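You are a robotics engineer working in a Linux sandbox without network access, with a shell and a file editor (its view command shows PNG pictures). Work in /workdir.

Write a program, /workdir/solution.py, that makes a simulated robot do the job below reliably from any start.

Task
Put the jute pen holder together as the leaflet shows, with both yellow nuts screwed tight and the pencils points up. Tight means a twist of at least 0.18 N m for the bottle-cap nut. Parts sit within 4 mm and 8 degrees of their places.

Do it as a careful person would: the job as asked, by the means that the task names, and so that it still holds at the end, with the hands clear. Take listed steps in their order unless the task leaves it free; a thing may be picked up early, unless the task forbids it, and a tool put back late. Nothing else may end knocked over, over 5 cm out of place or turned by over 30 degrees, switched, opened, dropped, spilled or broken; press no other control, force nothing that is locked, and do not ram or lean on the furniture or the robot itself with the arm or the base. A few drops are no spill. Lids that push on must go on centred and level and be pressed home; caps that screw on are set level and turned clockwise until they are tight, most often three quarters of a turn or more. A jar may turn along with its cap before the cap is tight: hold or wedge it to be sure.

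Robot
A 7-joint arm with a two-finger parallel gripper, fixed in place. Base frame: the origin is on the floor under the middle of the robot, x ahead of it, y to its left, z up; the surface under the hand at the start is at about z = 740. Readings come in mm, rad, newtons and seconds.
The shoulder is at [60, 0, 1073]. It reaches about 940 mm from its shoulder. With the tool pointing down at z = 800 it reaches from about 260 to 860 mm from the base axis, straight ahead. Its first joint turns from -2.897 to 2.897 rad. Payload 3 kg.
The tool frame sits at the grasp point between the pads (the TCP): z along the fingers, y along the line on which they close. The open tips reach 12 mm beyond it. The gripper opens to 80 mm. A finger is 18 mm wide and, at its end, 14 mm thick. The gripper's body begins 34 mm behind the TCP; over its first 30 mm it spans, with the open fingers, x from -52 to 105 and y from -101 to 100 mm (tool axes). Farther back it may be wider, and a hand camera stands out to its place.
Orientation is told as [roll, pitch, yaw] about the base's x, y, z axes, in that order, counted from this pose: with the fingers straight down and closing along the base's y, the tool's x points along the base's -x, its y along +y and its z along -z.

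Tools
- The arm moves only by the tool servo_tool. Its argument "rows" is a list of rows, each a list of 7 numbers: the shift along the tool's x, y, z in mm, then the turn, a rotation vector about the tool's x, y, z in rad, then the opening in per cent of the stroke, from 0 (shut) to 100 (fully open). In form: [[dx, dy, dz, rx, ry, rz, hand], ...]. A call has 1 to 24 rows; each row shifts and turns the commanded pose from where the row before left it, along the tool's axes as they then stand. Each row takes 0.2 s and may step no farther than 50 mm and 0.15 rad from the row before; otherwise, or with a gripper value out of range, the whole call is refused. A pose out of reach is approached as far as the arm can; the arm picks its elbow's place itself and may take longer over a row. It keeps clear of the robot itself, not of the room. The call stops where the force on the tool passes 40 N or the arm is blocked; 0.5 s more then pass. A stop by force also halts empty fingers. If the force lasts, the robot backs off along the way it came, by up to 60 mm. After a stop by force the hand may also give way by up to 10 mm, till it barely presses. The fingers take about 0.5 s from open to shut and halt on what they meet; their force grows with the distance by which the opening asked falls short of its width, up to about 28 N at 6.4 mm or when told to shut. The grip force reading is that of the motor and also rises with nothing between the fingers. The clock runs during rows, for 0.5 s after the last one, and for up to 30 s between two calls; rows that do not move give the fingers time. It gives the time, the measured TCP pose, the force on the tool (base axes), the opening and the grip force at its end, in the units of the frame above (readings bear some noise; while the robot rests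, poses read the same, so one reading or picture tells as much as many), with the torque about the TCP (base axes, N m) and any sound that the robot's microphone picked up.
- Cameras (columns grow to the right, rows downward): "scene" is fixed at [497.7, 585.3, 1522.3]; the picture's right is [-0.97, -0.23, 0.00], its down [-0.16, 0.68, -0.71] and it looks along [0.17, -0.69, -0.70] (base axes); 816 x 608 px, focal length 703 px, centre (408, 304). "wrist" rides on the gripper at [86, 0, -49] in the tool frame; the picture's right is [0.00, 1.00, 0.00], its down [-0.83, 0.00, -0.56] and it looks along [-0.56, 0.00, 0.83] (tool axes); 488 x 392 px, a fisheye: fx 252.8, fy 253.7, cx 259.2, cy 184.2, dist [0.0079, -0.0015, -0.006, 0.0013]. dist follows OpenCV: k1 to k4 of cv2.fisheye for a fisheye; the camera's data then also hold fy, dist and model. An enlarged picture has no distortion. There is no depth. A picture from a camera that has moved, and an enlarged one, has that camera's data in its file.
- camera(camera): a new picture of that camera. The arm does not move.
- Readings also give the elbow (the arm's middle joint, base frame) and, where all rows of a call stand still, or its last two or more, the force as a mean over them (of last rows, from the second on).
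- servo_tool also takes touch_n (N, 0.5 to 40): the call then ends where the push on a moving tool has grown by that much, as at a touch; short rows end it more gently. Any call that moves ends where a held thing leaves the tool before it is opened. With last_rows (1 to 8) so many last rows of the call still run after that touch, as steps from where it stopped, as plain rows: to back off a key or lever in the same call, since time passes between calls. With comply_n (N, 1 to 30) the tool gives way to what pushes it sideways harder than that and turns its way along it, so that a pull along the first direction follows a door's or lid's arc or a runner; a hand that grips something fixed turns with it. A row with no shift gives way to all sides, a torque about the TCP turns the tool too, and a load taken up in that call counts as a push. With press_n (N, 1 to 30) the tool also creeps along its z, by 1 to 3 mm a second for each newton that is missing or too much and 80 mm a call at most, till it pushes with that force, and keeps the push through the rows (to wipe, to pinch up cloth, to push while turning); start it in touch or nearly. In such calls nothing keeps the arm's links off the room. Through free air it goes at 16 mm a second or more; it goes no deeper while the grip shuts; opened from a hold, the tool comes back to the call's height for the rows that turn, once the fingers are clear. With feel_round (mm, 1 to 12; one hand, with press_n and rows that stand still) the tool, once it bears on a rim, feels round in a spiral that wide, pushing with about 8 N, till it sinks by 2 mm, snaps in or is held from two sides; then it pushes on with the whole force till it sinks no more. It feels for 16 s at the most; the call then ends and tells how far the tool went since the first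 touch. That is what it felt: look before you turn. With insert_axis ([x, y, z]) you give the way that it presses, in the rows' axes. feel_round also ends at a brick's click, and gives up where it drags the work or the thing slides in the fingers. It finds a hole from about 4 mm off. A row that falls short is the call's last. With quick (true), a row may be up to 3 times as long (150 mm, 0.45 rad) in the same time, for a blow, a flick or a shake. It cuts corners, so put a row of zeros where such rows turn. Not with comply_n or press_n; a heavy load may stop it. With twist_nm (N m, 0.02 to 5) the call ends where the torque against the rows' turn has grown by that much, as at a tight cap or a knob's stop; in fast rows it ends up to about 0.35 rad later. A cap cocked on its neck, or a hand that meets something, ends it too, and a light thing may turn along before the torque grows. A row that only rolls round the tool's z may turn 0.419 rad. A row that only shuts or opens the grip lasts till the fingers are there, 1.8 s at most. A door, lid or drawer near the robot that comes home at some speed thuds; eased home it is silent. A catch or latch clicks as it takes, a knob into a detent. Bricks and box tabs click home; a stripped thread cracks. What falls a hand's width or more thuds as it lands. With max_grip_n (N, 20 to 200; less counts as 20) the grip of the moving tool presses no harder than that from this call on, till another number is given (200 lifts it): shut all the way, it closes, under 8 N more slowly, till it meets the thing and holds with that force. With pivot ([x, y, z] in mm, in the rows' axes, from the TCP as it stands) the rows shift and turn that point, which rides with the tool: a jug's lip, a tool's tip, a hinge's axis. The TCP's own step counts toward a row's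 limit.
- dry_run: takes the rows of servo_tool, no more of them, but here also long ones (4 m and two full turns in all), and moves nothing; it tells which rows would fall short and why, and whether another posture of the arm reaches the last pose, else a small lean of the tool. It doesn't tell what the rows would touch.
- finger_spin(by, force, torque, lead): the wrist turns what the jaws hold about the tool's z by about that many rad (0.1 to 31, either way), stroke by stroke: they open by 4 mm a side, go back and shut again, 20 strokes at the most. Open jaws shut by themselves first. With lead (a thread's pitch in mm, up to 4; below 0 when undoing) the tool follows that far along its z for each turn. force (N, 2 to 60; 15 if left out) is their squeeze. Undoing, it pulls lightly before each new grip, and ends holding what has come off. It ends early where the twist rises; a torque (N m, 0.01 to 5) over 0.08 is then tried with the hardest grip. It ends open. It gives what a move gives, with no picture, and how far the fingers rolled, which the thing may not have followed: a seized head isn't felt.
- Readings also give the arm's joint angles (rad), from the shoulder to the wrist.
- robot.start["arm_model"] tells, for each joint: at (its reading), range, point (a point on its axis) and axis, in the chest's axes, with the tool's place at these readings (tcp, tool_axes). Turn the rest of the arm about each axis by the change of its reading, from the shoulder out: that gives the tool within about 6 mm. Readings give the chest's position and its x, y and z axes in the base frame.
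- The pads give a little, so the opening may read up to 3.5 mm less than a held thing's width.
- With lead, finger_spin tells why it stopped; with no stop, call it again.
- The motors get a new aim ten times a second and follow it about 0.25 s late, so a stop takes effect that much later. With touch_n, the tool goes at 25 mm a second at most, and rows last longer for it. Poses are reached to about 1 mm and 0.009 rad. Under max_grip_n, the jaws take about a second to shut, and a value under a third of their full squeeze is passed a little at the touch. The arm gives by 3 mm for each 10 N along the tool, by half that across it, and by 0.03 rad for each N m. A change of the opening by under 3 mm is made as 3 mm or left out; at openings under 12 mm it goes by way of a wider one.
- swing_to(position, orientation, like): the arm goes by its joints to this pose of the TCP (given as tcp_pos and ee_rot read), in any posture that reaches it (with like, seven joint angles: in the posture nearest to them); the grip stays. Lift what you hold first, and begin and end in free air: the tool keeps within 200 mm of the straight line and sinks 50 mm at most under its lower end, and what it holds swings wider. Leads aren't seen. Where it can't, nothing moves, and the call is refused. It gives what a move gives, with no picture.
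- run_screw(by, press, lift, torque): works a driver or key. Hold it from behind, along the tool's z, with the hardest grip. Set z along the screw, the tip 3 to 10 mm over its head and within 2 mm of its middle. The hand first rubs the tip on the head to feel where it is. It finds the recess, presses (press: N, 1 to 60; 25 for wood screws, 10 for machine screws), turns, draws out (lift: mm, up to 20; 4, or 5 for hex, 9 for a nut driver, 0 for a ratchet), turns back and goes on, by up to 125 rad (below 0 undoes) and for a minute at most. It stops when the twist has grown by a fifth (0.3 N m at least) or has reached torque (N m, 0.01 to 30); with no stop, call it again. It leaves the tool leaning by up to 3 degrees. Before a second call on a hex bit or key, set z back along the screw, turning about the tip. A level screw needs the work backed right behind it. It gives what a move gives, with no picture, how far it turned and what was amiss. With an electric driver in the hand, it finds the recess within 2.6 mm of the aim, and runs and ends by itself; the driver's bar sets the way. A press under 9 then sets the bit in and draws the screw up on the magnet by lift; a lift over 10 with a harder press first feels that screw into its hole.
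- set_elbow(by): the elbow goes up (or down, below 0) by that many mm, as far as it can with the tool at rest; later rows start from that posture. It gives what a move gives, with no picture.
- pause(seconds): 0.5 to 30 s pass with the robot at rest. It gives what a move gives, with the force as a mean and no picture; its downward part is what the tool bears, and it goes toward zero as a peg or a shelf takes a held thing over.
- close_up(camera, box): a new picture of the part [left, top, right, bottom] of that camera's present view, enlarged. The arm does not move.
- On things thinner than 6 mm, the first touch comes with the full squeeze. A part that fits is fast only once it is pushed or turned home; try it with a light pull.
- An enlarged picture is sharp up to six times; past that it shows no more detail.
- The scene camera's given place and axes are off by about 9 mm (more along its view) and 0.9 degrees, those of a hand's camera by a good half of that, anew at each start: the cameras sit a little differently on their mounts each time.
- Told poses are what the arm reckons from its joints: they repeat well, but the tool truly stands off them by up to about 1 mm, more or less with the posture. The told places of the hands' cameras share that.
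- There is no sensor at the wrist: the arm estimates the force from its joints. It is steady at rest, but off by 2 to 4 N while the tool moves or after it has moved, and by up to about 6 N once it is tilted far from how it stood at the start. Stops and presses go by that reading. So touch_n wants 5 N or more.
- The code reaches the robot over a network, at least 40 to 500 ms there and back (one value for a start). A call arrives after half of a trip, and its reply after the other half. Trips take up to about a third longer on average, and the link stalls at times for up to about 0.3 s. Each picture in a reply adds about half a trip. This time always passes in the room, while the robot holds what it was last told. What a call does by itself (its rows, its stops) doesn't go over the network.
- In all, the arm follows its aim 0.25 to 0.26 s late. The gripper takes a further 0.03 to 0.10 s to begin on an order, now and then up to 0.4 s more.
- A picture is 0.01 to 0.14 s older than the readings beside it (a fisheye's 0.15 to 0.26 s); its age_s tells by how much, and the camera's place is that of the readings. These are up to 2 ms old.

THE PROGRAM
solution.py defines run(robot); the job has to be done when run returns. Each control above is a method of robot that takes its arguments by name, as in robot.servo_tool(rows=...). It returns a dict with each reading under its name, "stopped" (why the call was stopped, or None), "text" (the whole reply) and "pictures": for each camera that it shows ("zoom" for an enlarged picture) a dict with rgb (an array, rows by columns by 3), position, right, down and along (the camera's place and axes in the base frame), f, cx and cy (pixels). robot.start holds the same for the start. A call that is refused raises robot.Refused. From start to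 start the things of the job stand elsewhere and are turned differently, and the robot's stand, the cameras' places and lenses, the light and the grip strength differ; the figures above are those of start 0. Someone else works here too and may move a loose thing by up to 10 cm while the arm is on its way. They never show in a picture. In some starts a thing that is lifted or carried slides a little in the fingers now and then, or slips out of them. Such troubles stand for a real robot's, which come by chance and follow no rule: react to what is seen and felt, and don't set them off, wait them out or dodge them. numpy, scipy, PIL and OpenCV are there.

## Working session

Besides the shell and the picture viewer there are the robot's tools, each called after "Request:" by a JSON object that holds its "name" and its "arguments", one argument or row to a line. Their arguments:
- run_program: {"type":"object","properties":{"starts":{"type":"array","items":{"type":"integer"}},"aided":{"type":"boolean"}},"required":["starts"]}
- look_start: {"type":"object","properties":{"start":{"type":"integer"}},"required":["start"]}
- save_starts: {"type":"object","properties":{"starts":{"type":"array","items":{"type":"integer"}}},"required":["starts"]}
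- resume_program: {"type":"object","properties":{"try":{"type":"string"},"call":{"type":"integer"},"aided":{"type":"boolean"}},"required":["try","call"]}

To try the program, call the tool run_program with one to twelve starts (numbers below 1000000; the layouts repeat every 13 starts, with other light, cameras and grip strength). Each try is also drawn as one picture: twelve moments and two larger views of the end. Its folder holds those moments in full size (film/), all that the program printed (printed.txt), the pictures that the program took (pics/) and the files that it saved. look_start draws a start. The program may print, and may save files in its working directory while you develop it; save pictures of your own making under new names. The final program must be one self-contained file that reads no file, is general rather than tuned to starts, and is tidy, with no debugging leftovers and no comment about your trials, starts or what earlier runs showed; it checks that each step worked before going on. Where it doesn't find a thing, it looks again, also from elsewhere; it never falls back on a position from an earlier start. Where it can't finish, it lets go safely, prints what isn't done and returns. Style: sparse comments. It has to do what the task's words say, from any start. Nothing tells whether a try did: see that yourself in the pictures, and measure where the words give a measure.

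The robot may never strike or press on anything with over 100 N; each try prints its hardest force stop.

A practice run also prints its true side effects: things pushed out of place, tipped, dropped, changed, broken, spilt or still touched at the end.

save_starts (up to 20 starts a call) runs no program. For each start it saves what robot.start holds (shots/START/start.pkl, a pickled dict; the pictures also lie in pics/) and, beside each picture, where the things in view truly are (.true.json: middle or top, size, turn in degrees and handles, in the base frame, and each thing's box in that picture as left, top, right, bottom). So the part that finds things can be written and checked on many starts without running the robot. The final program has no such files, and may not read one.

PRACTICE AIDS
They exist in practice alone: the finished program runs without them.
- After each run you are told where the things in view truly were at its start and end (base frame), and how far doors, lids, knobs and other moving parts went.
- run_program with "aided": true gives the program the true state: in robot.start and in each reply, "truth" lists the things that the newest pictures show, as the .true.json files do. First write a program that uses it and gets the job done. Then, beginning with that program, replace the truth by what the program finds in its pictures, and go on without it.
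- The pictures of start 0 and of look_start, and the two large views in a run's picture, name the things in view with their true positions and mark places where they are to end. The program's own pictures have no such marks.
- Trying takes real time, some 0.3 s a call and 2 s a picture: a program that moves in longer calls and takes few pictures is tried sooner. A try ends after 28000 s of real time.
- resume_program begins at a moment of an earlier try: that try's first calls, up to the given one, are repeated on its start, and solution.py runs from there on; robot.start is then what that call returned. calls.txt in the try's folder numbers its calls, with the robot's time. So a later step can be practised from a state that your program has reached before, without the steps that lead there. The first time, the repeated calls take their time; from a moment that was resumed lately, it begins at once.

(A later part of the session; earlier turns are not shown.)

Request:
{"name": "run_program", "arguments": {
  "starts": [52,53,54,55,56,57,58,59,60,62,63,64],
  "aided": true
}}

```text
start 52: the program ran to its end; ended at 983 s after 613 calls; force stops 0; side effects: none; picture: runs/023_start52/film.png
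truly, at the start (base frame, mm): marble pen holder base middle [678.0, -79.0, 773.0], turned -136.0 degrees; tall twine-wound can middle [807.0, 162.0, 798.0], turned -94.0 degrees; short twine-wound can middle [900.0, 121.0, 775.0], turned -110.0 degrees; white cotton reel middle [697.0, 173.0, 757.0], turned -174.0 degrees; white cotton reel middle [531.0, -177.0, 757.0], turned 7.0 degrees; plywood yoke middle [764.0, -166.0, 758.0], turned -134.0 degrees; red bangle middle [349.0, -275.0, 746.0], turned -34.0 degrees; green bangle middle [675.0, -253.0, 746.0], turned 59.0 degrees; green bangle middle [418.0, -29.0, 746.0], turned 107.0 degrees; red bangle middle [680.0, -404.0, 746.0], turned -27.0 degrees; orange divider middle [879.0, 7.0, 772.0], turned -134.0 degrees; blue divider middle [911.0, -23.0, 772.0], turned -134.0 degrees; red colouring pencil middle [594.0, -307.0, 758.0], turned 136.0 degrees; yellow colouring pencil middle [617.0, -334.0, 758.0], turned -44.0 degrees; blue colouring pencil middle [567.0, -281.0, 758.0], turned -44.0 degrees; bottle-cap nut middle [494.0, 71.0, 747.0], turned -160.0 degrees
truly, at the end (base frame, mm): marble pen holder base middle [678.0, -79.0, 773.0], turned -136.0 degrees; tall twine-wound can middle [713.0, -68.0, 816.0], turned -108.0 degrees; short twine-wound can middle [666.0, -114.0, 793.0], turned 177.0 degrees; white cotton reel middle [613.0, -164.0, 775.0], turned 69.0 degrees; white cotton reel middle [765.0, -19.0, 775.0], turned 31.0 degrees; plywood yoke middle [690.0, -91.0, 794.0], turned -136.0 degrees; red bangle middle [713.0, -68.0, 803.0], turned 0.0 degrees; green bangle middle [712.0, -67.0, 815.0], turned 160.0 degrees; green bangle middle [667.0, -115.0, 803.0], turned 11.0 degrees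; red bangle middle [666.0, -115.0, 815.0], turned 27.0 degrees; orange divider middle [667.0, -115.0, 816.0], turned -136.0 degrees; blue divider middle [666.0, -115.0, 816.0], turned -46.0 degrees; red colouring pencil middle [680.0, -19.0, 828.0], turned -37.0 degrees; yellow colouring pencil middle [649.0, -49.0, 828.0], turned 28.0 degrees; blue colouring pencil middle [619.0, -79.0, 829.0], turned 29.0 degrees; bottle-cap nut middle [613.0, -163.0, 804.0], turned 151.0 degrees
calls 613 clock 983.0 left 0 setbacks 0

start 53: the program ran to its end; ended at 985 s after 614 calls; force stops 0; side effects: none; picture: runs/023_start53/film.png
truly, at the start (base frame, mm): marble pen holder base middle [281.0, -543.0, 773.0], turned 176.0 degrees; tall twine-wound can middle [551.0, -402.0, 798.0], turned 43.0 degrees; short twine-wound can middle [478.0, -555.0, 775.0], turned -91.0 degrees; white cotton reel middle [353.0, -367.0, 757.0], turned 56.0 degrees; white cotton reel middle [553.0, -591.0, 757.0], turned 168.0 degrees; plywood yoke middle [278.0, -686.0, 758.0], turned 178.0 degrees; red bangle middle [113.0, -444.0, 746.0], turned -2.0 degrees; green bangle middle [68.0, -548.0, 746.0], turned 11.0 degrees; green bangle middle [-15.0, -701.0, 746.0], turned -96.0 degrees; red bangle middle [129.0, -315.0, 746.0], turned 60.0 degrees; orange divider middle [485.0, -658.0, 772.0], turned 178.0 degrees; blue divider middle [483.0, -702.0, 772.0], turned 178.0 degrees; red colouring pencil middle [60.0, -653.0, 758.0], turned 88.0 degrees; yellow colouring pencil middle [59.0, -688.0, 758.0], turned -92.0 degrees; blue colouring pencil middle [62.0, -616.0, 758.0], turned -92.0 degrees; bottle-cap nut middle [264.0, -408.0, 747.0], turned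 65.0 degrees
truly, at the end (base frame, mm): marble pen holder base middle [281.0, -543.0, 773.0], turned 176.0 degrees; tall twine-wound can middle [313.0, -560.0, 816.0], turned 17.0 degrees; short twine-wound can middle [247.0, -557.0, 793.0], turned -111.0 degrees; white cotton reel middle [384.0, -565.0, 775.0], turned 61.0 degrees; white cotton reel middle [176.0, -551.0, 775.0], turned -135.0 degrees; plywood yoke middle [279.0, -559.0, 794.0], turned 176.0 degrees; red bangle middle [247.0, -558.0, 815.0], turned -66.0 degrees; green bangle middle [247.0, -557.0, 803.0], turned -12.0 degrees; green bangle middle [312.0, -561.0, 815.0], turned 0.0 degrees; red bangle middle [312.0, -562.0, 803.0], turned 76.0 degrees; orange divider middle [246.0, -557.0, 816.0], turned 177.0 degrees; blue divider middle [246.0, -557.0, 816.0], turned -94.0 degrees; red colouring pencil middle [325.0, -504.0, 828.0], turned -67.0 degrees; yellow colouring pencil middle [284.0, -501.0, 829.0], turned -31.0 degrees; blue colouring pencil middle [241.0, -498.0, 828.0], turned -36.0 degrees; bottle-cap nut middle [175.0, -552.0, 804.0], turned 44.0 degrees
calls 614 clock 985.0 left 0 setbacks 0

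start 54: the program ran to its end; ended at 881 s after 447 calls; force stops 0; side effects: none; picture: runs/023_start54/film.png
truly, at the start (base frame, mm): marble pen holder base middle [613.0, 289.0, 773.0], turned -101.0 degrees; tall twine-wound can middle [614.0, 502.0, 798.0], turned -72.0 degrees; short twine-wound can middle [371.0, 407.0, 775.0], turned 125.0 degrees; white cotton reel middle [592.0, 582.0, 757.0], turned -76.0 degrees; white cotton reel middle [758.0, 528.0, 757.0], turned 46.0 degrees; plywood yoke middle [729.0, 244.0, 758.0], turned -95.0 degrees; red bangle middle [524.0, -23.0, 746.0], turned -152.0 degrees; green bangle middle [406.0, -7.0, 746.0], turned -159.0 degrees; green bangle middle [404.0, 96.0, 746.0], turned 97.0 degrees; red bangle middle [535.0, 75.0, 746.0], turned 17.0 degrees; orange divider middle [711.0, 451.0, 772.0], turned -95.0 degrees; blue divider middle [755.0, 447.0, 772.0], turned -95.0 degrees; red colouring pencil middle [685.0, 27.0, 758.0], turned 175.0 degrees; yellow colouring pencil middle [720.0, 24.0, 758.0], turned -5.0 degrees; blue colouring pencil middle [648.0, 31.0, 758.0], turned -5.0 degrees; bottle-cap nut middle [479.0, 209.0, 747.0], turned -11.0 degrees
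truly, at the end (base frame, mm): marble pen holder base middle [619.0, 304.0, 773.0], turned -117.0 degrees; tall twine-wound can middle [648.0, 325.0, 816.0], turned -98.0 degrees; short twine-wound can middle [618.0, 267.0, 793.0], turned 89.0 degrees; white cotton reel middle [681.0, 391.0, 775.0], turned 170.0 degrees; white cotton reel middle [587.0, 203.0, 775.0], turned -31.0 degrees; plywood yoke middle [634.0, 295.0, 794.0], turned -117.0 degrees; red bangle middle [524.0, -23.0, 746.0], turned -152.0 degrees; green bangle middle [406.0, -7.0, 746.0], turned -159.0 degrees; green bangle middle [404.0, 96.0, 746.0], turned 97.0 degrees; red bangle middle [535.0, 75.0, 746.0], turned 17.0 degrees; orange divider middle [711.0, 451.0, 772.0], turned -95.0 degrees; blue divider middle [755.0, 447.0, 772.0], turned -95.0 degrees; red colouring pencil middle [685.0, 27.0, 758.0], turned 175.0 degrees; yellow colouring pencil middle [720.0, 24.0, 758.0], turned -5.0 degrees; blue colouring pencil middle [648.0, 31.0, 758.0], turned -5.0 degrees; bottle-cap nut middle [586.0, 203.0, 804.0], turned 178.0 degrees
Trying to tighten the nut: the nut is not down on the yoke.
Trying to tighten the nut: the nut is not down on the yoke.
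Trying to tighten the nut: the nut is not down on the yoke.
Trying to tighten the nut: the nut is not down on the yoke.
Trying to tighten the nut: the nut does not come tight.
Trying to tighten the nut: the nut is not down on the yoke.
Trying to tighten the nut: the nut is not down on the yoke.
Trying to tighten the nut: the nut does not come tight.
Trying to tighten the nut: the nut is not down on the yoke.
Trying to tighten the nut: the nut is not down on the yoke.
f(self, *a, **k)
  File "solution.py", line 2213, in tighten
    raise Setback("the nut does not come tight")
          ~~~~~~~^^^^^^^^^^^^^^^^^^^^^^^^^^^^^^^
  File "solution.py", line 2433, in _sb
    if _S[n] > _LIM[0] or _S["clock"] > _LIM[1]: raise KeyboardInterrupt("dev abort")
                                                 ^^^^^^^^^^^^^^^^^^^^^^^^^^^^^^^^^^^^
KeyboardInterrupt: dev abort

calls 447 clock 880.4 left 12 setbacks 11

start 55: the program ran to its end; ended at 1249 s after 663 calls; force stops 0; side effects: none; picture: runs/023_start55/film.png
truly, at the start (base frame, mm): marble pen holder base middle [508.0, 405.0, 773.0], turned -88.0 degrees; tall twine-wound can middle [293.0, 559.0, 798.0], turned -110.0 degrees; short twine-wound can middle [367.0, 645.0, 775.0], turned -180.0 degrees; white cotton reel middle [336.0, 451.0, 757.0], turned 21.0 degrees; white cotton reel middle [377.0, 229.0, 757.0], turned -142.0 degrees; plywood yoke middle [662.0, 361.0, 758.0], turned -90.0 degrees; red bangle middle [325.0, 367.0, 746.0], turned 68.0 degrees; green bangle middle [311.0, 167.0, 746.0], turned 179.0 degrees; green bangle middle [449.0, 170.0, 746.0], turned 99.0 degrees; red bangle middle [781.0, 153.0, 746.0], turned 171.0 degrees; orange divider middle [626.0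, 567.0, 772.0], turned -90.0 degrees; blue divider middle [670.0, 566.0, 772.0], turned -90.0 degrees; red colouring pencil middle [636.0, 142.0, 758.0], turned 180.0 degrees; yellow colouring pencil middle [670.0, 142.0, 758.0], turned 0.0 degrees; blue colouring pencil middle [598.0, 142.0, 758.0], turned 0.0 degrees; bottle-cap nut middle [472.0, 706.0, 747.0], turned -72.0 degrees
truly, at the end (base frame, mm): marble pen holder base middle [507.0, 405.0, 773.0], turned -89.0 degrees; tall twine-wound can middle [521.0, 439.0, 816.0], turned -137.0 degrees; short twine-wound can middle [523.0, 373.0, 793.0], turned 140.0 degrees; white cotton reel middle [526.0, 301.0, 775.0], turned -89.0 degrees; white cotton reel middle [520.0, 512.0, 775.0], turned -130.0 degrees; plywood yoke middle [523.0, 406.0, 794.0], turned -88.0 degrees; red bangle middle [521.0, 440.0, 803.0], turned 58.0 degrees; green bangle middle [523.0, 372.0, 803.0], turned 101.0 degrees; green bangle middle [521.0, 440.0, 815.0], turned 121.0 degrees; red bangle middle [523.0, 373.0, 815.0], turned -137.0 degrees; orange divider middle [524.0, 373.0, 816.0], turned -89.0 degrees; blue divider middle [523.0, 372.0, 816.0], turned 1.0 degrees; red colouring pencil middle [464.0, 447.0, 828.0], turned 4.0 degrees; yellow colouring pencil middle [466.0, 405.0, 828.0], turned 77.0 degrees; blue colouring pencil middle [466.0, 363.0, 829.0], turned 76.0 degrees; bottle-cap nut middle [520.0, 511.0, 804.0], turned 169.0 degrees
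calls 663 clock 1248.9 left 0 setbacks 0

start 56: the program ran to its end; ended at 1111 s after 675 calls; force stops 0; side effects: none; picture: runs/023_start56/film.png
truly, at the start (base frame, mm): marble pen holder base middle [488.0, 563.0, 773.0], turned -55.0 degrees; tall twine-wound can middle [261.0, 650.0, 798.0], turned -169.0 degrees; short twine-wound can middle [348.0, 542.0, 775.0], turned -25.0 degrees; white cotton reel middle [283.0, 441.0, 757.0], turned 63.0 degrees; white cotton reel middle [341.0, 744.0, 757.0], turned -2.0 degrees; plywood yoke middle [588.0, 630.0, 758.0], turned -52.0 degrees; red bangle middle [372.0, 332.0, 746.0], turned -95.0 degrees; green bangle middle [455.0, 266.0, 746.0], turned -116.0 degrees; green bangle middle [589.0, 413.0, 746.0], turned 35.0 degrees; red bangle middle [628.0, 328.0, 746.0], turned -116.0 degrees; orange divider middle [432.0, 769.0, 772.0], turned -52.0 degrees; blue divider middle [467.0, 796.0, 772.0], turned -52.0 degrees; red colouring pencil middle [704.0, 442.0, 758.0], turned -142.0 degrees; yellow colouring pencil middle [731.0, 463.0, 758.0], turned 38.0 degrees; blue colouring pencil middle [674.0, 419.0, 758.0], turned 38.0 degrees; bottle-cap nut middle [185.0, 744.0, 747.0], turned -125.0 degrees
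truly, at the end (base frame, mm): marble pen holder base middle [486.0, 563.0, 773.0], turned -55.0 degrees; tall twine-wound can middle [481.0, 599.0, 816.0], turned 175.0 degrees; short twine-wound can middle [519.0, 545.0, 793.0], turned -29.0 degrees; white cotton reel middle [440.0, 659.0, 775.0], turned 168.0 degrees; white cotton reel middle [559.0, 485.0, 775.0], turned 12.0 degrees; plywood yoke middle [499.0, 573.0, 794.0], turned -56.0 degrees; red bangle middle [482.0, 598.0, 803.0], turned -31.0 degrees; green bangle middle [519.0, 546.0, 803.0], turned -161.0 degrees; green bangle middle [482.0, 600.0, 815.0], turned 109.0 degrees; red bangle middle [519.0, 545.0, 815.0], turned -142.0 degrees; orange divider middle [520.0, 544.0, 816.0], turned 126.0 degrees; blue divider middle [520.0, 544.0, 816.0], turned 35.0 degrees; red colouring pencil middle [428.0, 574.0, 828.0], turned 57.0 degrees; yellow colouring pencil middle [451.0, 537.0, 829.0], turned 87.0 degrees; blue colouring pencil middle [477.0, 505.0, 828.0], turned 89.0 degrees; bottle-cap nut middle [440.0, 659.0, 804.0], turned 64.0 degrees
calls 675 clock 1110.6 left 0 setbacks 0

start 57: the program ran to its end; ended at 1519 s after 812 calls; force stops 0; side effects: none; picture: runs/023_start57/film.png
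truly, at the start (base frame, mm): marble pen holder base middle [603.0, -232.0, 773.0], turned -136.0 degrees; tall twine-wound can middle [848.0, -15.0, 798.0], turned -98.0 degrees; short twine-wound can middle [656.0, 87.0, 775.0], turned -57.0 degrees; white cotton reel middle [949.0, -65.0, 757.0], turned -70.0 degrees; white cotton reel middle [612.0, -93.0, 757.0], turned 159.0 degrees; plywood yoke middle [737.0, -311.0, 758.0], turned -135.0 degrees; red bangle middle [277.0, -283.0, 746.0], turned -78.0 degrees; green bangle middle [418.0, -378.0, 746.0], turned -87.0 degrees; green bangle middle [411.0, -197.0, 746.0], turned 157.0 degrees; red bangle middle [636.0, -410.0, 746.0], turned 23.0 degrees; orange divider middle [857.0, -141.0, 772.0], turned -135.0 degrees; blue divider middle [888.0, -172.0, 772.0], turned -135.0 degrees; red colouring pencil middle [565.0, -449.0, 758.0], turned 135.0 degrees; yellow colouring pencil middle [589.0, -473.0, 758.0], turned -45.0 degrees; blue colouring pencil middle [538.0, -422.0, 758.0], turned -45.0 degrees; bottle-cap nut middle [704.0, 13.0, 747.0], turned -31.0 degrees
truly, at the end (base frame, mm): marble pen holder base middle [603.0, -231.0, 773.0], turned -136.0 degrees; tall twine-wound can middle [638.0, -219.0, 816.0], turned -123.0 degrees; short twine-wound can middle [591.0, -266.0, 793.0], turned -94.0 degrees; white cotton reel middle [539.0, -316.0, 775.0], turned -11.0 degrees; white cotton reel middle [690.0, -169.0, 775.0], turned -147.0 degrees; plywood yoke middle [615.0, -243.0, 794.0], turned -136.0 degrees; red bangle middle [638.0, -219.0, 803.0], turned -44.0 degrees; green bangle middle [638.0, -221.0, 815.0], turned -52.0 degrees; green bangle middle [592.0, -267.0, 803.0],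 turned 91.0 degrees; red bangle middle [593.0, -266.0, 815.0], turned -133.0 degrees; orange divider middle [592.0, -266.0, 816.0], turned -136.0 degrees; blue divider middle [592.0, -265.0, 816.0], turned -46.0 degrees; red colouring pencil middle [604.0, -173.0, 828.0], turned -57.0 degrees; yellow colouring pencil middle [570.0, -202.0, 829.0], turned 15.0 degrees; blue colouring pencil middle [547.0, -233.0, 829.0], turned 11.0 degrees; bottle-cap nut middle [689.0, -169.0, 804.0], turned -47.0 degrees
Trying to fit the red bangle: the hand met something on its way down.
Trying to fit the yellow pencil: the yellow pencil does not pass the base.
Trying to fit the yellow pencil: the yellow pencil does not pass the base.
calls 812 clock 1519.3 left 0 setbacks 3

start 58: the program ran to its end; ended at 363 s after 205 calls; force stops 0; side effects: none; picture: runs/023_start58/film.png
truly, at the start (base frame, mm): marble pen holder base middle [517.0, 451.0, 773.0], turned -83.0 degrees; tall twine-wound can middle [303.0, 542.0, 798.0], turned 152.0 degrees; short twine-wound can middle [318.0, 667.0, 775.0], turned -55.0 degrees; white cotton reel middle [548.0, 632.0, 757.0], turned -8.0 degrees; white cotton reel middle [515.0, 710.0, 757.0], turned -127.0 degrees; plywood yoke middle [637.0, 457.0, 758.0], turned -88.0 degrees; red bangle middle [295.0, 455.0, 746.0], turned -94.0 degrees; green bangle middle [318.0, 342.0, 746.0], turned 82.0 degrees; green bangle middle [491.0, 187.0, 746.0], turned 69.0 degrees; red bangle middle [830.0, 216.0, 746.0], turned -9.0 degrees; orange divider middle [591.0, 660.0, 772.0], turned -88.0 degrees; blue divider middle [635.0, 662.0, 772.0], turned -88.0 degrees; red colouring pencil middle [622.0,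 237.0, 758.0], turned -178.0 degrees; yellow colouring pencil middle [656.0, 238.0, 758.0], turned 2.0 degrees; blue colouring pencil middle [584.0, 235.0, 758.0], turned 2.0 degrees; bottle-cap nut middle [383.0, 531.0, 747.0], turned 92.0 degrees
truly, at the end (base frame, mm): marble pen holder base middle [517.0, 451.0, 773.0], turned -83.0 degrees; tall twine-wound can middle [529.0, 486.0, 816.0], turned 129.0 degrees; short twine-wound can middle [537.0, 420.0, 793.0], turned -77.0 degrees; white cotton reel middle [521.0, 558.0, 775.0], turned -91.0 degrees; white cotton reel middle [545.0, 349.0, 775.0], turned -70.0 degrees; plywood yoke middle [533.0, 452.0, 794.0], turned -83.0 degrees; red bangle middle [295.0, 455.0, 746.0], turned -94.0 degrees; green bangle middle [318.0, 342.0, 746.0], turned 82.0 degrees; green bangle middle [491.0, 187.0, 746.0], turned 69.0 degrees; red bangle middle [830.0, 216.0, 746.0], turned -9.0 degrees; red colouring pencil middle [622.0, 237.0, 758.0], turned -178.0 degrees; yellow colouring pencil middle [656.0, 238.0, 758.0], turned 2.0 degrees; blue colouring pencil middle [584.0, 235.0, 758.0], turned 2.0 degrees; bottle-cap nut middle [395.0, 71.0, 747.0], turned -154.0 degrees; paint caddy middle [541.0, -17.0, 753.0], turned -88.0 degrees; pink poster colour jar middle [628.0, 76.0, 763.0], turned -88.0 degrees
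^^^^^^^^^^^^^^^^^^
  File "solution.py", line 1418, in travel
    self.go(*way_up, step=30, rest=0)
    ~~~~~~~^^^^^^^^^^^^^^^^^^^^^^^^^^
  File "solution.py", line 1340, in go
    unhindered = arm.move(*poses, **options) or "blocked" in arm.reading["stopped"]
                                                ^^^^^^^^^^^^^^^^^^^^^^^^^^^^^^^^^^^
TypeError: argument of type 'NoneType' is not iterable

calls 205 clock 363.2 left 13 setbacks 0

start 59: the program ran to its end; ended at 1200 s after 649 calls; force stops 0; side effects: none; picture: runs/023_start59/film.png
truly, at the start (base frame, mm): marble pen holder base middle [531.0, 382.0, 773.0], turned -106.0 degrees; tall twine-wound can middle [620.0, 639.0, 798.0], turned -77.0 degrees; short twine-wound can middle [499.0, 581.0, 775.0], turned -118.0 degrees; white cotton reel middle [349.0, 494.0, 757.0], turned 67.0 degrees; white cotton reel middle [706.0, 609.0, 757.0], turned -147.0 degrees; plywood yoke middle [682.0, 325.0, 758.0], turned -94.0 degrees; red bangle middle [673.0, 217.0, 746.0], turned -72.0 degrees; green bangle middle [731.0, 22.0, 746.0], turned -91.0 degrees; green bangle middle [314.0, 57.0, 746.0], turned 83.0 degrees; red bangle middle [488.0, 158.0, 746.0], turned 93.0 degrees; orange divider middle [659.0, 532.0, 772.0], turned -94.0 degrees; blue divider middle [703.0, 529.0, 772.0], turned -94.0 degrees; red colouring pencil middle [644.0, 108.0, 758.0], turned 176.0 degrees; yellow colouring pencil middle [678.0, 105.0, 758.0], turned -4.0 degrees; blue colouring pencil middle [606.0, 110.0, 758.0], turned -4.0 degrees; bottle-cap nut middle [377.0, 386.0, 747.0], turned 40.0 degrees
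truly, at the end (base frame, mm): marble pen holder base middle [530.0, 382.0, 773.0], turned -107.0 degrees; tall twine-wound can middle [555.0, 410.0, 816.0], turned -44.0 degrees; short twine-wound can middle [537.0, 347.0, 793.0], turned -136.0 degrees; white cotton reel middle [576.0, 479.0, 775.0], turned 41.0 degrees; plywood yoke middle [546.0, 379.0, 794.0], turned -107.0 degrees; red bangle middle [538.0, 346.0, 815.0], turned 129.0 degrees; green bangle middle [554.0, 409.0, 815.0], turned -57.0 degrees; green bangle middle [537.0, 347.0, 803.0], turned 4.0 degrees; red bangle middle [555.0, 409.0, 803.0], turned 116.0 degrees; orange divider middle [538.0, 346.0, 816.0], turned -109.0 degrees; blue divider middle [537.0, 346.0, 816.0], turned -18.0 degrees; red colouring pencil middle [503.0, 435.0, 828.0], turned 0.0 degrees; yellow colouring pencil middle [491.0, 394.0, 828.0], turned 98.0 degrees; blue colouring pencil middle [479.0, 354.0, 828.0], turned 77.0 degrees; bottle-cap nut middle [576.0, 478.0, 804.0], turned 30.0 degrees; pen holder leaflet middle [874.0, 301.0, 873.0], turned -105.0 degrees
calls 649 clock 1200.3 left 0 setbacks 0

start 60: the program ran to its end; ended at 304 s after 186 calls; force stops 0; side effects: none; picture: runs/023_start60/film.png
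truly, at the start (base frame, mm): marble pen holder base middle [591.0, 185.0, 773.0], turned -88.0 degrees; tall twine-wound can middle [344.0, 453.0, 798.0], turned -23.0 degrees; short twine-wound can middle [596.0, 483.0, 775.0], turned -33.0 degrees; white cotton reel middle [702.0, 475.0, 757.0], turned -173.0 degrees; white cotton reel middle [415.0, 22.0, 757.0], turned -138.0 degrees; plywood yoke middle [708.0, 182.0, 758.0], turned -83.0 degrees; red bangle middle [527.0, -107.0, 746.0], turned -113.0 degrees; green bangle middle [513.0, -234.0, 746.0], turned -117.0 degrees; green bangle middle [419.0, 93.0, 746.0], turned -73.0 degrees; red bangle middle [624.0, -115.0, 746.0], turned 89.0 degrees; orange divider middle [647.0, 381.0, 772.0], turned -83.0 degrees; blue divider middle [690.0, 387.0, 772.0], turned -83.0 degrees; red colouring pencil middle [711.0, -38.0, 758.0], turned -173.0 degrees; yellow colouring pencil middle [745.0, -34.0, 758.0], turned 7.0 degrees; blue colouring pencil middle [673.0, -43.0, 758.0], turned 7.0 degrees; bottle-cap nut middle [404.0, 349.0, 747.0], turned -31.0 degrees
truly, at the end (base frame, mm): marble pen holder base middle [591.0, 185.0, 773.0], turned -88.0 degrees; tall twine-wound can middle [344.0, 453.0, 798.0], turned -23.0 degrees; short twine-wound can middle [608.0, 153.0, 793.0], turned -32.0 degrees; white cotton reel middle [702.0, 475.0, 757.0], turned -173.0 degrees; white cotton reel middle [415.0, 22.0, 757.0], turned -138.0 degrees; plywood yoke middle [708.0, 182.0, 758.0], turned -83.0 degrees; red bangle middle [527.0, -107.0, 746.0], turned -113.0 degrees; green bangle middle [513.0, -234.0, 746.0], turned -117.0 degrees; green bangle middle [419.0, 93.0, 746.0], turned -73.0 degrees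; red bangle middle [624.0, -115.0, 746.0], turned 89.0 degrees; orange divider middle [647.0, 381.0, 772.0], turned -83.0 degrees; blue divider middle [690.0, 387.0, 772.0], turned -83.0 degrees; red colouring pencil middle [711.0, -38.0, 758.0], turned -173.0 degrees; yellow colouring pencil middle [745.0, -34.0, 758.0], turned 7.0 degrees; blue colouring pencil middle [673.0, -43.0, 758.0], turned 7.0 degrees; bottle-cap nut middle [404.0, 349.0, 747.0], turned -31.0 degrees
Trying to fit the tall can: the way was blocked.
Trying to fit the tall can: the way was blocked.
Trying to fit the tall can: the way was blocked.
Trying to fit the tall can: the way was blocked.
Trying to fit the tall can: the way was blocked.
Trying to fit the tall can: the way was blocked.
Trying to fit the tall can: the way was blocked.
Trying to fit the tall can: the way was blocked.
Trying to fit the tall can: the way was blocked.
Trying to fit the tall can: the way was blocked.
  ~~~~~~~^^^^^^^^^^^^^^^^^^^^^^^^^^^^
  File "solution.py", line 1344, in go
    raise Setback("the way was blocked")
          ~~~~~~~^^^^^^^^^^^^^^^^^^^^^^^
  File "solution.py", line 2433, in _sb
    if _S[n] > _LIM[0] or _S["clock"] > _LIM[1]: raise KeyboardInterrupt("dev abort")
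                                                 ^^^^^^^^^^^^^^^^^^^^^^^^^^^^^^^^^^^^
KeyboardInterrupt: dev abort

calls 186 clock 304.3 left 17 setbacks 11

start 62: the program ran to its end; ended at 1102 s after 687 calls; force stops 0; side effects: none; picture: runs/023_start62/film.png
truly, at the start (base frame, mm): marble pen holder base middle [713.0, 172.0, 773.0], turned -94.0 degrees; tall twine-wound can middle [779.0, 463.0, 798.0], turned -134.0 degrees; short twine-wound can middle [672.0, 370.0, 775.0], turned -139.0 degrees; white cotton reel middle [712.0, 465.0, 757.0], turned 104.0 degrees; white cotton reel middle [490.0, 102.0, 757.0], turned 65.0 degrees; plywood yoke middle [843.0, 174.0, 758.0], turned -90.0 degrees; red bangle middle [531.0, 211.0, 746.0], turned 150.0 degrees; green bangle middle [643.0, -58.0, 746.0], turned 71.0 degrees; green bangle middle [579.0, 96.0, 746.0], turned -2.0 degrees; red bangle middle [500.0, -89.0, 746.0], turned 122.0 degrees; orange divider middle [805.0, 379.0, 772.0], turned -90.0 degrees; blue divider middle [849.0, 379.0, 772.0], turned -90.0 degrees; red colouring pencil middle [820.0, -45.0, 758.0], turned -180.0 degrees; yellow colouring pencil middle [854.0, -45.0, 758.0], turned 0.0 degrees; blue colouring pencil middle [782.0, -46.0, 758.0], turned 0.0 degrees; bottle-cap nut middle [522.0, 457.0, 747.0], turned -154.0 degrees
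truly, at the end (base frame, mm): marble pen holder base middle [711.0, 173.0, 773.0], turned -94.0 degrees; tall twine-wound can middle [729.0, 204.0, 816.0], turned -105.0 degrees; short twine-wound can middle [726.0, 139.0, 793.0], turned -155.0 degrees; white cotton reel middle [719.0, 67.0, 775.0], turned 120.0 degrees; white cotton reel middle [734.0, 276.0, 775.0], turned 101.0 degrees; plywood yoke middle [728.0, 171.0, 794.0], turned -94.0 degrees; red bangle middle [726.0, 139.0, 815.0], turned 77.0 degrees; green bangle middle [728.0, 204.0, 815.0], turned 101.0 degrees; green bangle middle [725.0, 139.0, 803.0], turned -68.0 degrees; red bangle middle [730.0, 204.0, 803.0], turned 147.0 degrees; orange divider middle [726.0, 139.0, 816.0], turned -95.0 degrees; blue divider middle [726.0, 139.0, 816.0], turned -4.0 degrees; red colouring pencil middle [673.0, 218.0, 828.0], turned 18.0 degrees; yellow colouring pencil middle [670.0, 176.0, 828.0], turned 49.0 degrees; blue colouring pencil middle [667.0, 135.0, 828.0], turned 54.0 degrees; bottle-cap nut middle [719.0, 67.0, 804.0], turned 131.0 degrees
calls 687 clock 1101.9 left 0 setbacks 0

start 63: the program ran to its end; ended at 1244 s after 683 calls; force stops 0; side effects: none; picture: runs/023_start63/film.png
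truly, at the start (base frame, mm): marble pen holder base middle [566.0, 252.0, 773.0], turned -97.0 degrees; tall twine-wound can middle [400.0, 438.0, 798.0], turned -172.0 degrees; short twine-wound can middle [432.0, 538.0, 775.0], turned 77.0 degrees; white cotton reel middle [580.0, 511.0, 757.0], turned -33.0 degrees; white cotton reel middle [484.0, 396.0, 757.0], turned 178.0 degrees; plywood yoke middle [680.0, 243.0, 758.0], turned -95.0 degrees; red bangle middle [348.0, 220.0, 746.0], turned 129.0 degrees; green bangle middle [375.0, 71.0, 746.0], turned 172.0 degrees; green bangle middle [769.0, 17.0, 746.0], turned -63.0 degrees; red bangle middle [483.0, 56.0, 746.0], turned 164.0 degrees; orange divider middle [661.0, 451.0, 772.0], turned -95.0 degrees; blue divider middle [705.0, 447.0, 772.0], turned -95.0 degrees; red colouring pencil middle [637.0, 27.0, 758.0], turned 175.0 degrees; yellow colouring pencil middle [671.0, 24.0, 758.0], turned -5.0 degrees; blue colouring pencil middle [600.0, 30.0, 758.0], turned -5.0 degrees; bottle-cap nut middle [565.0, 426.0, 747.0], turned -174.0 degrees
truly, at the end (base frame, mm): marble pen holder base middle [565.0, 252.0, 773.0], turned -97.0 degrees; tall twine-wound can middle [585.0, 283.0, 816.0], turned 163.0 degrees; short twine-wound can middle [576.0, 217.0, 793.0], turned 58.0 degrees; white cotton reel middle [568.0, 146.0, 775.0], turned -130.0 degrees; white cotton reel middle [594.0, 355.0, 775.0], turned 178.0 degrees; plywood yoke middle [582.0, 250.0, 794.0], turned -97.0 degrees; red bangle middle [586.0, 283.0, 803.0], turned 123.0 degrees; green bangle middle [577.0, 218.0, 803.0], turned 106.0 degrees; green bangle middle [586.0, 284.0, 815.0], turned -49.0 degrees; red bangle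 middle [577.0, 218.0, 815.0], turned 97.0 degrees; orange divider middle [576.0, 217.0, 816.0], turned -98.0 degrees; blue divider middle [576.0, 216.0, 816.0], turned -7.0 degrees; red colouring pencil middle [533.0, 297.0, 829.0], turned -9.0 degrees; yellow colouring pencil middle [525.0, 257.0, 828.0], turned 68.0 degrees; blue colouring pencil middle [522.0, 216.0, 829.0], turned 61.0 degrees; bottle-cap nut middle [594.0, 354.0, 804.0], turned 157.0 degrees
Trying to fit the yellow pencil: the yellow pencil sticks on its way down.
calls 683 clock 1244.2 left 0 setbacks 1

start 64: the program ran to its end; ended at 1033 s after 637 calls; force stops 0; side effects: none; picture: runs/023_start64/film.png
truly, at the start (base frame, mm): marble pen holder base middle [534.0, 326.0, 773.0], turned -84.0 degrees; tall twine-wound can middle [434.0, 558.0, 798.0], turned -88.0 degrees; short twine-wound can middle [532.0, 551.0, 775.0], turned -34.0 degrees; white cotton reel middle [301.0, 450.0, 757.0], turned -87.0 degrees; white cotton reel middle [316.0, 539.0, 757.0], turned 3.0 degrees; plywood yoke middle [678.0, 336.0, 758.0], turned -87.0 degrees; red bangle middle [464.0, 84.0, 746.0], turned -85.0 degrees; green bangle middle [360.0, 182.0, 746.0], turned 138.0 degrees; green bangle middle [323.0, 71.0, 746.0], turned 148.0 degrees; red bangle middle [554.0, 128.0, 746.0], turned -120.0 degrees; orange divider middle [629.0, 539.0, 772.0], turned -87.0 degrees; blue divider middle [673.0, 541.0, 772.0], turned -87.0 degrees; red colouring pencil middle [667.0, 116.0, 758.0], turned -177.0 degrees; yellow colouring pencil middle [701.0, 118.0, 758.0], turned 3.0 degrees; blue colouring pencil middle [629.0, 114.0, 758.0], turned 3.0 degrees; bottle-cap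 nut middle [665.0, 643.0, 747.0], turned -3.0 degrees
truly, at the end (base frame, mm): marble pen holder base middle [533.0, 327.0, 773.0], turned -84.0 degrees; tall twine-wound can middle [546.0, 362.0, 816.0], turned -111.0 degrees; short twine-wound can middle [553.0, 295.0, 793.0], turned -62.0 degrees; white cotton reel middle [539.0, 434.0, 775.0], turned -91.0 degrees; white cotton reel middle [560.0, 225.0, 775.0], turned -100.0 degrees; plywood yoke middle [550.0, 329.0, 794.0], turned -84.0 degrees; red bangle middle [546.0, 363.0, 803.0], turned -64.0 degrees; green bangle middle [547.0, 362.0, 815.0], turned 143.0 degrees; green bangle middle [553.0, 296.0, 803.0], turned 84.0 degrees; red bangle middle [553.0, 296.0, 815.0], turned 156.0 degrees; orange divider middle [553.0, 296.0, 816.0], turned -89.0 degrees; blue divider middle [553.0, 296.0, 816.0], turned 1.0 degrees; red colouring pencil middle [488.0, 364.0, 828.0], turned 9.0 degrees; yellow colouring pencil middle [493.0, 322.0, 828.0], turned 70.0 degrees; blue colouring pencil middle [497.0, 281.0, 828.0], turned 68.0 degrees; bottle-cap nut middle [538.0, 433.0, 804.0], turned 151.0 degrees
calls 637 clock 1033.0 left 0 setbacks 0
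```

```bash
cd /workdir; python an.py 023_start54 023_start57 023_start58 023_start60 023_start63 023_start55| cut -c1-700
```

```text
##### 023_start54

   0 short can      c0.0+0.0 t-0 rm25.0 sl 195: 95 |put c0.0 rm21.0 l0: 98 b84 97(e1.6) b86 93(e1.8) > low17.9 96(e1.6) True
  85 tall can       c0.0+0.1 t-0 rm25.0 sl 60: 99 |put c0.0 rm25.0 l0: 97 b86 97(e1.8) b87 95 > low17.9 94 True
 111 reel           c0.3+0.1 t18 rm9.3 sl 64: 93 |put c2.4 rm8.1 l0: 75 b56 70 b68 70 > low18.3 89 True
 138 reel           ing rough=False True 9.7s: STOPOVER c6.0+6.7 t32 rm2.5 sl 10: 87 72 |put c0.3 rm25.0 l0: 76 low1.0
 160 reel           c0.1+0.0 t-10 rm25.0 sl 151: 86 |put c2.3 rm10.6 l0: 86 b73 86 b96(e1.8) 90(e2.0) > STOP1 low17.8 95(e1.8) True
 187 yoke           c2.9+0.4 t16 rm3.8 sl 130: 77 |put c0.3 rm13.7 l0: 69 b73 71 t50 62 > 56 s66 67 > 65 b61(e1.6) 59 > STOP1 low52.5 64 True
 224 nut            c0.1+0.0 t-10 rm17.5 sl 194: 99(e1.6) |put c0.0 rm3.3 l0: 91(e1.7) b92 94(e1.9) b77 STOP3 94 b73 90(e2.0) > STOP1 low59.9 94(e1.8) True
 252 TIGHTEN        93 . . . . . . . - <stopped: stopped in row 3: the torque grew by the amount asked; the co> T <stopped: stopped in row 10: the torque grew by the amount asked; the c> T 37(e3.6) <!!! SETBACK the nut is not down on the yoke>
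 304 TIGHTEN        94 <stopped: stopped in row 2: the torque grew by the amount asked; the co> T <stopped: stopped in row 6: the torque grew by the amount asked; the co> T 6(e8.5) <!!! SETBACK the nut is not down on the yoke>
 320 TIGHTEN        90 <stopped: stopped in row 3: the torque grew by the amount asked; the co> T <stopped: stopped in row 2: the torque grew by the amount asked; the co> T 1(e11.4) <!!! SETBACK the nut is not down on the yoke>
 338 TIGHTEN        89 <stopped: stopped in row 3: the torque grew by the amount asked; the co> T <stopped: stopped in row 2: the torque grew by the amount asked; the co> T 1(e12.7) <!!! SETBACK the nut is not down on the yoke>
 357 TIGHTEN        89 <!!! SETBACK the nut does not come tight>
 362 TIGHTEN        88 <stopped: stopped in row 2: the torque grew by the amount asked; the co> T <stopped: stopped in row 2: the torque grew by the amount asked; the co> T 0 <!!! SETBACK the nut is not down on the yoke>
 379 TIGHTEN        84 <stopped: stopped in row 2: the torque grew by the amount asked; the co> T <stopped: stopped in row 3: the torque grew by the amount asked; the co> T 0 <!!! SETBACK the nut is not down on the yoke>
 398 TIGHTEN        85 <!!! SETBACK the nut does not come tight>
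 405 TIGHTEN        86 <stopped: stopped in row 5: the torque grew by the amount asked; the co> T <stopped: stopped in row 2: the torque grew by the amount asked; the co> T 4 <!!! SETBACK the nut is not down on the yoke>
 422 TIGHTEN        83 <stopped: stopped in row 3: the torque grew by the amount asked; the co> T <stopped: stopped in row 5: the torque grew by the amount asked; the co> T 2 <!!! SETBACK the nut is not down on the yoke>
 441 TIGHTEN        82 <!!! SETBACK the nut does not come tight>
##### 023_start57

   0 short can      c0.0+0.0 t-0 rm25.0 sl 199: 99 |put c0.0 rm24.4 l0: 92 b81 96 b78 93 > low18.3 84 True
  80 tall can       c0.1+0.1 t10 rm25.0 sl 53: 96 |put c0.0 rm23.2 l0: 92 b76 94 b78 89 > low18.4 93 True
 106 reel           c0.1+0.2 t-10 rm18.3 sl 209: 84 |put c2.1 rm8.5 l0: 71 b66 79 b93 76 > low18.2 97 True
 132 reel           STOPOVER c4.4+9.7 t-38 rm10.1 sl 3: 99 94 |put c0.0 rm17.6 l0: 98 STOP2 low0.9
 156 reel           c0.1+0.0 t-10 rm25.0 sl 231: 87 |put c2.3 rm10.5 l0: 80 b69 79 b96 74 > low18.1 96 True
 183 yoke           c2.6+0.8 t-0 rm5.5 sl 77: 82 |put c0.9 rm6.0 l0: 77 b70 75 t86 69 > 72 s92 78 > 77 b75 54 > low52.5 66 True
 220 nut            c0.1+0.0 t-10 rm25.0 sl 210: 100 |put c0.1 rm4.0 l0: 87 b92 90 b88 81 > low59.9 89 True
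 246 TIGHTEN        85 . . . . . . . - <stopped: stopped in row 9: the torque grew by the amount asked; the co> T <stopped: stopped in row 10: the torque grew by the amount asked; the c> T 82 <tight after 1400>
 297 nut            c0.1+0.0 t-10 rm25.0 sl 117: 99 |put c0.1 rm7.2 l0: 85 b76 91 b97 81 > low59.8 91 True
 323 TIGHTEN        86 . . . . . . . . - <stopped: stopped in row 2: the torque grew by the amount asked; the co> T <stopped: stopped in row 2: the torque grew by the amount asked; the co> T 90 <tight after 1320>
 380 red bangle     c0.1+0.3 t-10 rm25.0 sl 87: 90 |put c6.4 rm2.8 l34: 80 b90 76 t93 70 > low91.6 33 True
 407 green bangle   c0.1+0.0 t-10 rm25.0 sl 131: 88 |put c0.3 rm4.2 l0: 75 b75 59 s93 46 > low58.0 27 41 True
 439 green bangle   c0.1+0.1 t-10 rm14.5 sl 240: 85 |put c4.5 rm3.9 l24: 77 b87 73 t84 66 > low93.4 54 True
 465 red bangle     ing rough=False True 8.7s: c0.3+2.5 t18 rm1.2 sl 101: 71 STOP12 <!!! SETBACK the hand met something on its way down>
 473 red bangle     ing rough=False True 8.5s: c0.4+2.5 t-20 rm3.4 sl 91: 76 |put c0.3 rm5.7 l0: 67 b73 57 s92 64 > low69.3 46 True
 500 orange divider c0.6+1.3 t10 rm13.6 sl 21: 91 |put c0.3 rm3.6 l0: 76 b71 86 s92 86 > low47.7 90(e2.4) True
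 527 blue divider   c0.9+1.3 t-30 rm25.0 sl 27: 99 |put c0.5 rm4.5 l0: 88 b60 72 o85(e2.7) 65 > 68 o87(e3.0) 48 > STOP3 low50.1 26(e2.9) 50 True
 565 red pencil     ing rough=False True 13.1s: c2.0+0.4 t54 rm3.5 sl 128: 7(e11.3) <SEARCH red pencil [ 566.38 -446.78  757.96]> 85 <CONFIRM True red pencil [ 554.3 -452.   758.1] tilt 90 TRUTH [([552.0, -453.0, 758.0], 111.0, 90)]> False
 584 red pencil     ing rough=False True 11.4s: c2.0+0.6 t54 rm3.1 sl 147: 98 |put c1.6 rm19.6 l0: 66(e6.3) b75 72(e1.8) b86 65(e1.6) > low20.7 74 True
 615 yellow pencil  c0.0+0.5 t54 rm3.1 sl 79: 99
 624 yellow pencil  c1.0+0.4 t54 rm3.6 sl 101: 100 |put c0.1 rm15.8 l0: 71 b75 65 b83 STOP6 65(e1.7) b86 STOP6 63 b85 STOP6 62 b85 STOP6 81(e2.9) b85 STOP8 77(e2.5) b84 STOP8 77(e3.2) b84 STOP9 77(e3.0) b88 STOP8 76(e2.0) b86 STOP7 <!!! SETBACK the yellow pencil does not pass the base>
 684 yellow pencil  |put c0.1 rm13.5 l0: 69(e2.9) b74 77(e2.9) b83 STOP8 80(e2.6) b84 STOP8 76(e3.1) b82 STOP8 76(e3.1) b82 STOP8 77(e3.2) b84 STOP8 74(e2.5) b84 STOP8 76(e2.4) b79 STOP8 79(e2.1) b81 STOP6 78(e2.8) b83 STOP8 <!!! SETBACK the yellow pencil does not pass the base>
 735 yellow pencil  |put c0.1 rm13.4 l0: 78(e3.0) b73 82(e2.7) b83 STOP8 79(e2.8) b80 STOP8 84(e2.5) b86 STOP8 81(e2.2) b81 STOP7 84(e2.5) b82 STOP8 77(e2.9) b84 STOP7 78(e2.0) b83 STOP8 82(e2.4) b84 76(e2.7) > STOP3 low21.6 71(e4.3) True
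 784 blue pencil    c0.0+0.5 t54 rm3.0 sl 149: 94 |put c0.1 rm15.8 l0: 71 b74 74 b67 66 > STOP2 low21.1 73(e2.9) True
##### 023_start58

   0 short can      c0.0+0.1 t-0 rm14.4 sl 88: 98 |put c0.0 rm25.0 l0: 96 b85 97 b81 94 > low18.4 89 True
  81 tall can       c0.0+0.0 t-0 rm25.0 sl 213: 96 |put c0.0 rm25.0 l0: 95 b81 97 b83 91 > low18.4 92 True
 104 reel           c0.3+0.1 t18 rm4.3 sl 53: 93 |put c2.4 rm10.0 l0: 64 b71 72 b81 73 > low18.5 87 True
 130 reel           c0.6+1.0 t25 rm10.1 sl 23: 90 |put c2.3 rm10.0 l0: 88 b77 91 b68 88 > low18.3 86 True
 157 yoke           c4.7+2.7 t8 rm2.6 sl 104: 83 |put c0.3 rm13.9 l0: 73 b71 78 t97 73 > 73 s84 79 > 79 b81 63 > STOP2 low53.2 73 True
 194 nut            c0.1+0.1 t-10 rm25.0 sl 103: 100 |put c0.0 rm3.4 l0: <stopped: stopped in row 3: the held thing left the tool; the commanded>
##### 023_start60

   0 short can      c0.1+0.1 t10 rm10.4 sl 112: 100(e1.8) |put c0.2 rm17.7 l0: 92 b90 93 b88 83 > low18.9 81 True
  82 tall can       c0.9+0.4 t-30 rm16.5 sl 210: 18 <SEARCH tall can [343.37 453.87 798.06]> <stopped: stopped in row 2: the arm was blocked (hand on something outs> <!!! SETBACK the way was blocked>
  96 tall can       <SEARCH tall can [343.37 453.87 798.06]> <stopped: stopped in row 2: the arm was blocked (hand on something outs> <!!! SETBACK the way was blocked>
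 105 tall can       <SEARCH tall can [343.37 453.87 798.06]> <stopped: stopped in row 2: the arm was blocked (hand on something outs> <!!! SETBACK the way was blocked>
 114 tall can       <SEARCH tall can [343.37 453.87 798.06]> <stopped: stopped in row 2: the arm was blocked (hand on something outs> <!!! SETBACK the way was blocked>
 123 tall can       <SEARCH tall can [343.37 453.87 798.06]> <stopped: stopped in row 2: the arm was blocked (hand on something outs> <!!! SETBACK the way was blocked>
 132 tall can       <SEARCH tall can [343.37 453.87 798.06]> <stopped: stopped in row 2: the arm was blocked (hand on something outs> <!!! SETBACK the way was blocked>
 141 tall can       <SEARCH tall can [343.37 453.87 798.06]> <stopped: stopped in row 2: the arm was blocked (hand on something outs> <!!! SETBACK the way was blocked>
 150 tall can       <SEARCH tall can [343.37 453.87 798.06]> <stopped: stopped in row 2: the arm was blocked (hand on something outs> <!!! SETBACK the way was blocked>
 159 tall can       <SEARCH tall can [343.37 453.87 798.06]> <stopped: stopped in row 2: the arm was blocked (hand on something outs> <!!! SETBACK the way was blocked>
 168 tall can       <SEARCH tall can [343.37 453.87 798.06]> <stopped: stopped in row 2: the arm was blocked (hand on something outs> <!!! SETBACK the way was blocked>
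 177 tall can       <SEARCH tall can [343.37 453.87 798.06]> <stopped: stopped in row 2: the arm was blocked (hand on something outs> <!!! SETBACK the way was blocked>
##### 023_start63

   0 short can      c0.0+0.1 t-0 rm18.4 sl 149: 92 |put c0.0 rm25.0 l0: 94 b82 95 b74 92 > low18.2 94 True
  86 tall can       c0.0+0.0 t-0 rm25.0 sl 231: 99 <stopped: stopped in row 2: the held thing left the tool; the commanded> |put c0.0 rm23.9 l0: 92 b73 88 b66 85 > low18.4 96 True
 110 reel           c0.1+0.0 t-10 rm9.7 sl 181: 84 |put c2.1 rm8.5 l0: 68 b62 69 b93 72 > low18.2 82 True
 136 reel           c0.0+0.1 t-0 rm10.6 sl 70: 83 |put c2.4 rm8.1 l0: 75 b61 83 b97 81 > low18.5 95 True
 163 yoke           c5.2+0.4 t8 rm3.7 sl 138: 83 |put c0.3 rm13.3 l0: 71 b61 69 t78(e1.9) 69 > 67 s59 64 > 57 b74 54 > STOP2 low53.1 67(e2.1) True
 200 nut            c0.9+0.1 t-30 rm25.0 sl 51: 94 |put c0.1 rm4.8 l0: 81 b72 88 b90 91 > low59.2 97 True
 226 TIGHTEN        90 . . . . . . . - <stopped: stopped in row 2: the torque grew by the amount asked; the co> T <stopped: stopped in row 3: the torque grew by the amount asked; the co> T 90 <tight after 1400>
 277 nut            c0.1+0.1 t-10 rm10.9 sl 102: 100 |put c0.0 rm7.5 l0: 97 b76 87 b97 74 > STOP1 low59.8 89 True
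 303 TIGHTEN        84 . . . . . . . . - <stopped: stopped in row 3: the torque grew by the amount asked; the co> T <stopped: stopped in row 2: the torque grew by the amount asked; the co> T 82 <tight after 1320>
 359 red bangle     c0.1+0.2 t-10 rm25.0 sl 92: 95 |put c6.5 rm2.7 l34: 86 b79 75 t90 75 > low91.5 46 True
 386 green bangle   c0.4+0.0 t-20 rm25.0 sl 91: 84 |put c0.3 rm3.6 l0: 83 b77 80 s96 73 > STOP2 low57.6 39(e7.3) 44 True
 418 green bangle   c0.1+0.2 t-10 rm18.6 sl 53: 88 |put c5.1 rm3.0 l24: 80 b78 77 t90 75 > low93.6 61 True
 444 red bangle     c0.1+0.0 t-10 rm20.5 sl 154: 92 |put c0.3 rm6.9 l0: 78 b77 68 s81 68 > low69.5 36 True
 471 orange divider c0.6+0.2 t10 rm13.3 sl 82: 89 |put c0.3 rm3.2 l0: 89 b82 92 s93 94 > low47.9 81 True
 498 blue divider   c0.4+0.7 t-20 rm25.0 sl 66: 98 |put c0.5 rm5.1 l0: 85 b71 86 o74 81 > 70 o84 56 > low47.8 43 True
 531 red pencil     ing rough=False True 19.9s: c0.0+1.4 t54 rm2.4 sl 212: 90 |put c1.6 rm17.8 l0: 80 b59 88 b55 91 > STOP2 low21.3 73(e3.0) True
 562 yellow pencil  c0.0+0.4 t54 rm3.2 sl 179: 91 |put c0.1 rm12.9 l0: 77 b63 91(e4.2) b49 STOP9 87(e4.4) b60 STOP8 89(e4.5) b59 STOP9 87(e3.9) b56 STOP8 91(e4.3) b62 STOP9 84(e4.0) b56 STOP9 84(e5.1) b62 STOP9 88(e5.0) b59 78(e4.0) > STOP8 STOP13 STOP8 STOP13 STOP8 STOP13 STOP7 STOP12 <!!! SETBACK the yellow pencil sticks on its way down>
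 633 yellow pencil  |put c0.1 rm11.8 l0: 92(e9.5) b59 82(e9.4) b53 74(e9.6) > STOP11 STOP15 STOP9 STOP14 STOP9 STOP14 STOP9 STOP14 low32.5 85(e2.4) True
 655 blue pencil    c0.0+0.4 t54 rm3.3 sl 236: 93 |put c0.1 rm12.3 l0: 76 b64 94(e3.8) b49 87 > STOP2 low21.4 83(e2.1) True
##### 023_start55

   0 short can      c0.0+0.1 t-0 rm20.0 sl 90: 99 |put c0.0 rm20.8 l0: 96 b86 97 b87 96 > low18.3 97 True
  86 tall can       c0.0+0.0 t-0 rm25.0 sl 203: 99 |put c0.0 rm25.0 l0: 98(e1.8) b82 97 b87 94 > low18.1 94 True
 109 reel           c0.1+0.0 t-10 rm25.0 sl 118: 86 |put c2.1 rm8.5 l0: 83 b77 79 b91 80(e1.7) > low18.2 97(e1.7) True
 135 reel           c0.1+0.0 t-10 rm20.5 sl 232: 86 |put c2.4 rm10.3 l0: 75 b67 81 b97(e1.7) 81 > STOP30 STOP1 low18.3 98(e2.4) True
 162 yoke           c2.6+0.3 t-0 rm5.5 sl 133: 81 |put c0.8 rm5.9 l0: 82 b67 81 t82 77 > 75(e1.6) s97 79 > 80 b83(e1.6) 64(e1.6) > STOP2 low52.7 69 True
 199 nut            c0.1+0.3 t-10 rm25.0 sl 86: 100 |put c0.0 rm3.8 l0: 94 b87(e1.6) 95 b66(e1.8) 93 > low59.9 96 True
 225 TIGHTEN        90 . . . . . . . - <stopped: stopped in row 2: the torque grew by the amount asked; the co> T <stopped: stopped in row 2: the torque grew by the amount asked; the co> T 88 <tight after 1400>
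 276 nut            c0.6+0.2 t25 rm16.4 sl 48: 92 |put c0.3 rm6.5 l0: 82(e6.1) b69 64(e6.2) b74 STOP2 68(e6.1) b79 62(e6.6) b78 STOP3 60(e6.0) b79 STOP2 62(e6.1) b80 62(e6.4) b73 STOP3 59(e6.6) b76 68(e9.6) b79 59(e6.7) b78 65(e8.0) > low57.6 81 True
 343 TIGHTEN        91 . . . . . . . . - <stopped: stopped in row 3: the torque grew by the amount asked; the co> T <stopped: stopped in row 3: the torque grew by the amount asked; the co> T 91(e2.0) <tight after 1320>
 402 red bangle     c0.1+0.0 t-10 rm25.0 sl 179: 92 |put c6.1 rm3.6 l36: 73 b80 69 t97 65 > low93.5 35 True
 429 green bangle   c0.4+0.1 t-20 rm25.0 sl 70: 82 |put c0.4 rm3.8 l0: 83 b76 73 s95 72 > low57.1 44 True
 456 green bangle   c0.1+0.0 t-10 rm25.0 sl 153: 90 |put c4.4 rm3.9 l24: 83 b79 79 t98 67 > low93.0 46 True
 483 red bangle     c0.3+0.1 t18 rm17.3 sl 105: 87 |put c0.2 rm6.4 l0: 68 b84 67 s93 65 > low69.4 78 True
 510 orange divider c0.6+0.6 t10 rm13.3 sl 35: 96(e1.9) |put c0.2 rm3.6 l0: 87(e1.6) b75 94(e2.0) s95 95 > low47.5 83(e3.0) 97 True
 542 blue divider   c0.9+1.1 t-30 rm25.0 sl 32: 99(e1.7) |put c0.6 rm4.8 l0: 91(e1.6) b65 91(e2.0) o93 81 > 65 o85 53 > low48.8 36 True
 575 red pencil     ing rough=False True 16.0s: c0.2+1.5 t46 rm2.3 sl 206: 99(e1.6) |put c1.3 rm16.0 l0: 83 b84 73 b80 80 > STOP3 low22.1 85 True
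 603 yellow pencil  c0.0+0.5 t54 rm3.3 sl 178: 93 |put c0.1 rm10.2 l0: 97 b69 93 b70 80(e1.6) > STOP3 low22.0 90 True
 635 blue pencil    c0.0+0.5 t54 rm3.2 sl 237: 98 |put c0.1 rm11.0 l0: 88 b69 86 b63 78 > STOP3 low22.1 90 True
```

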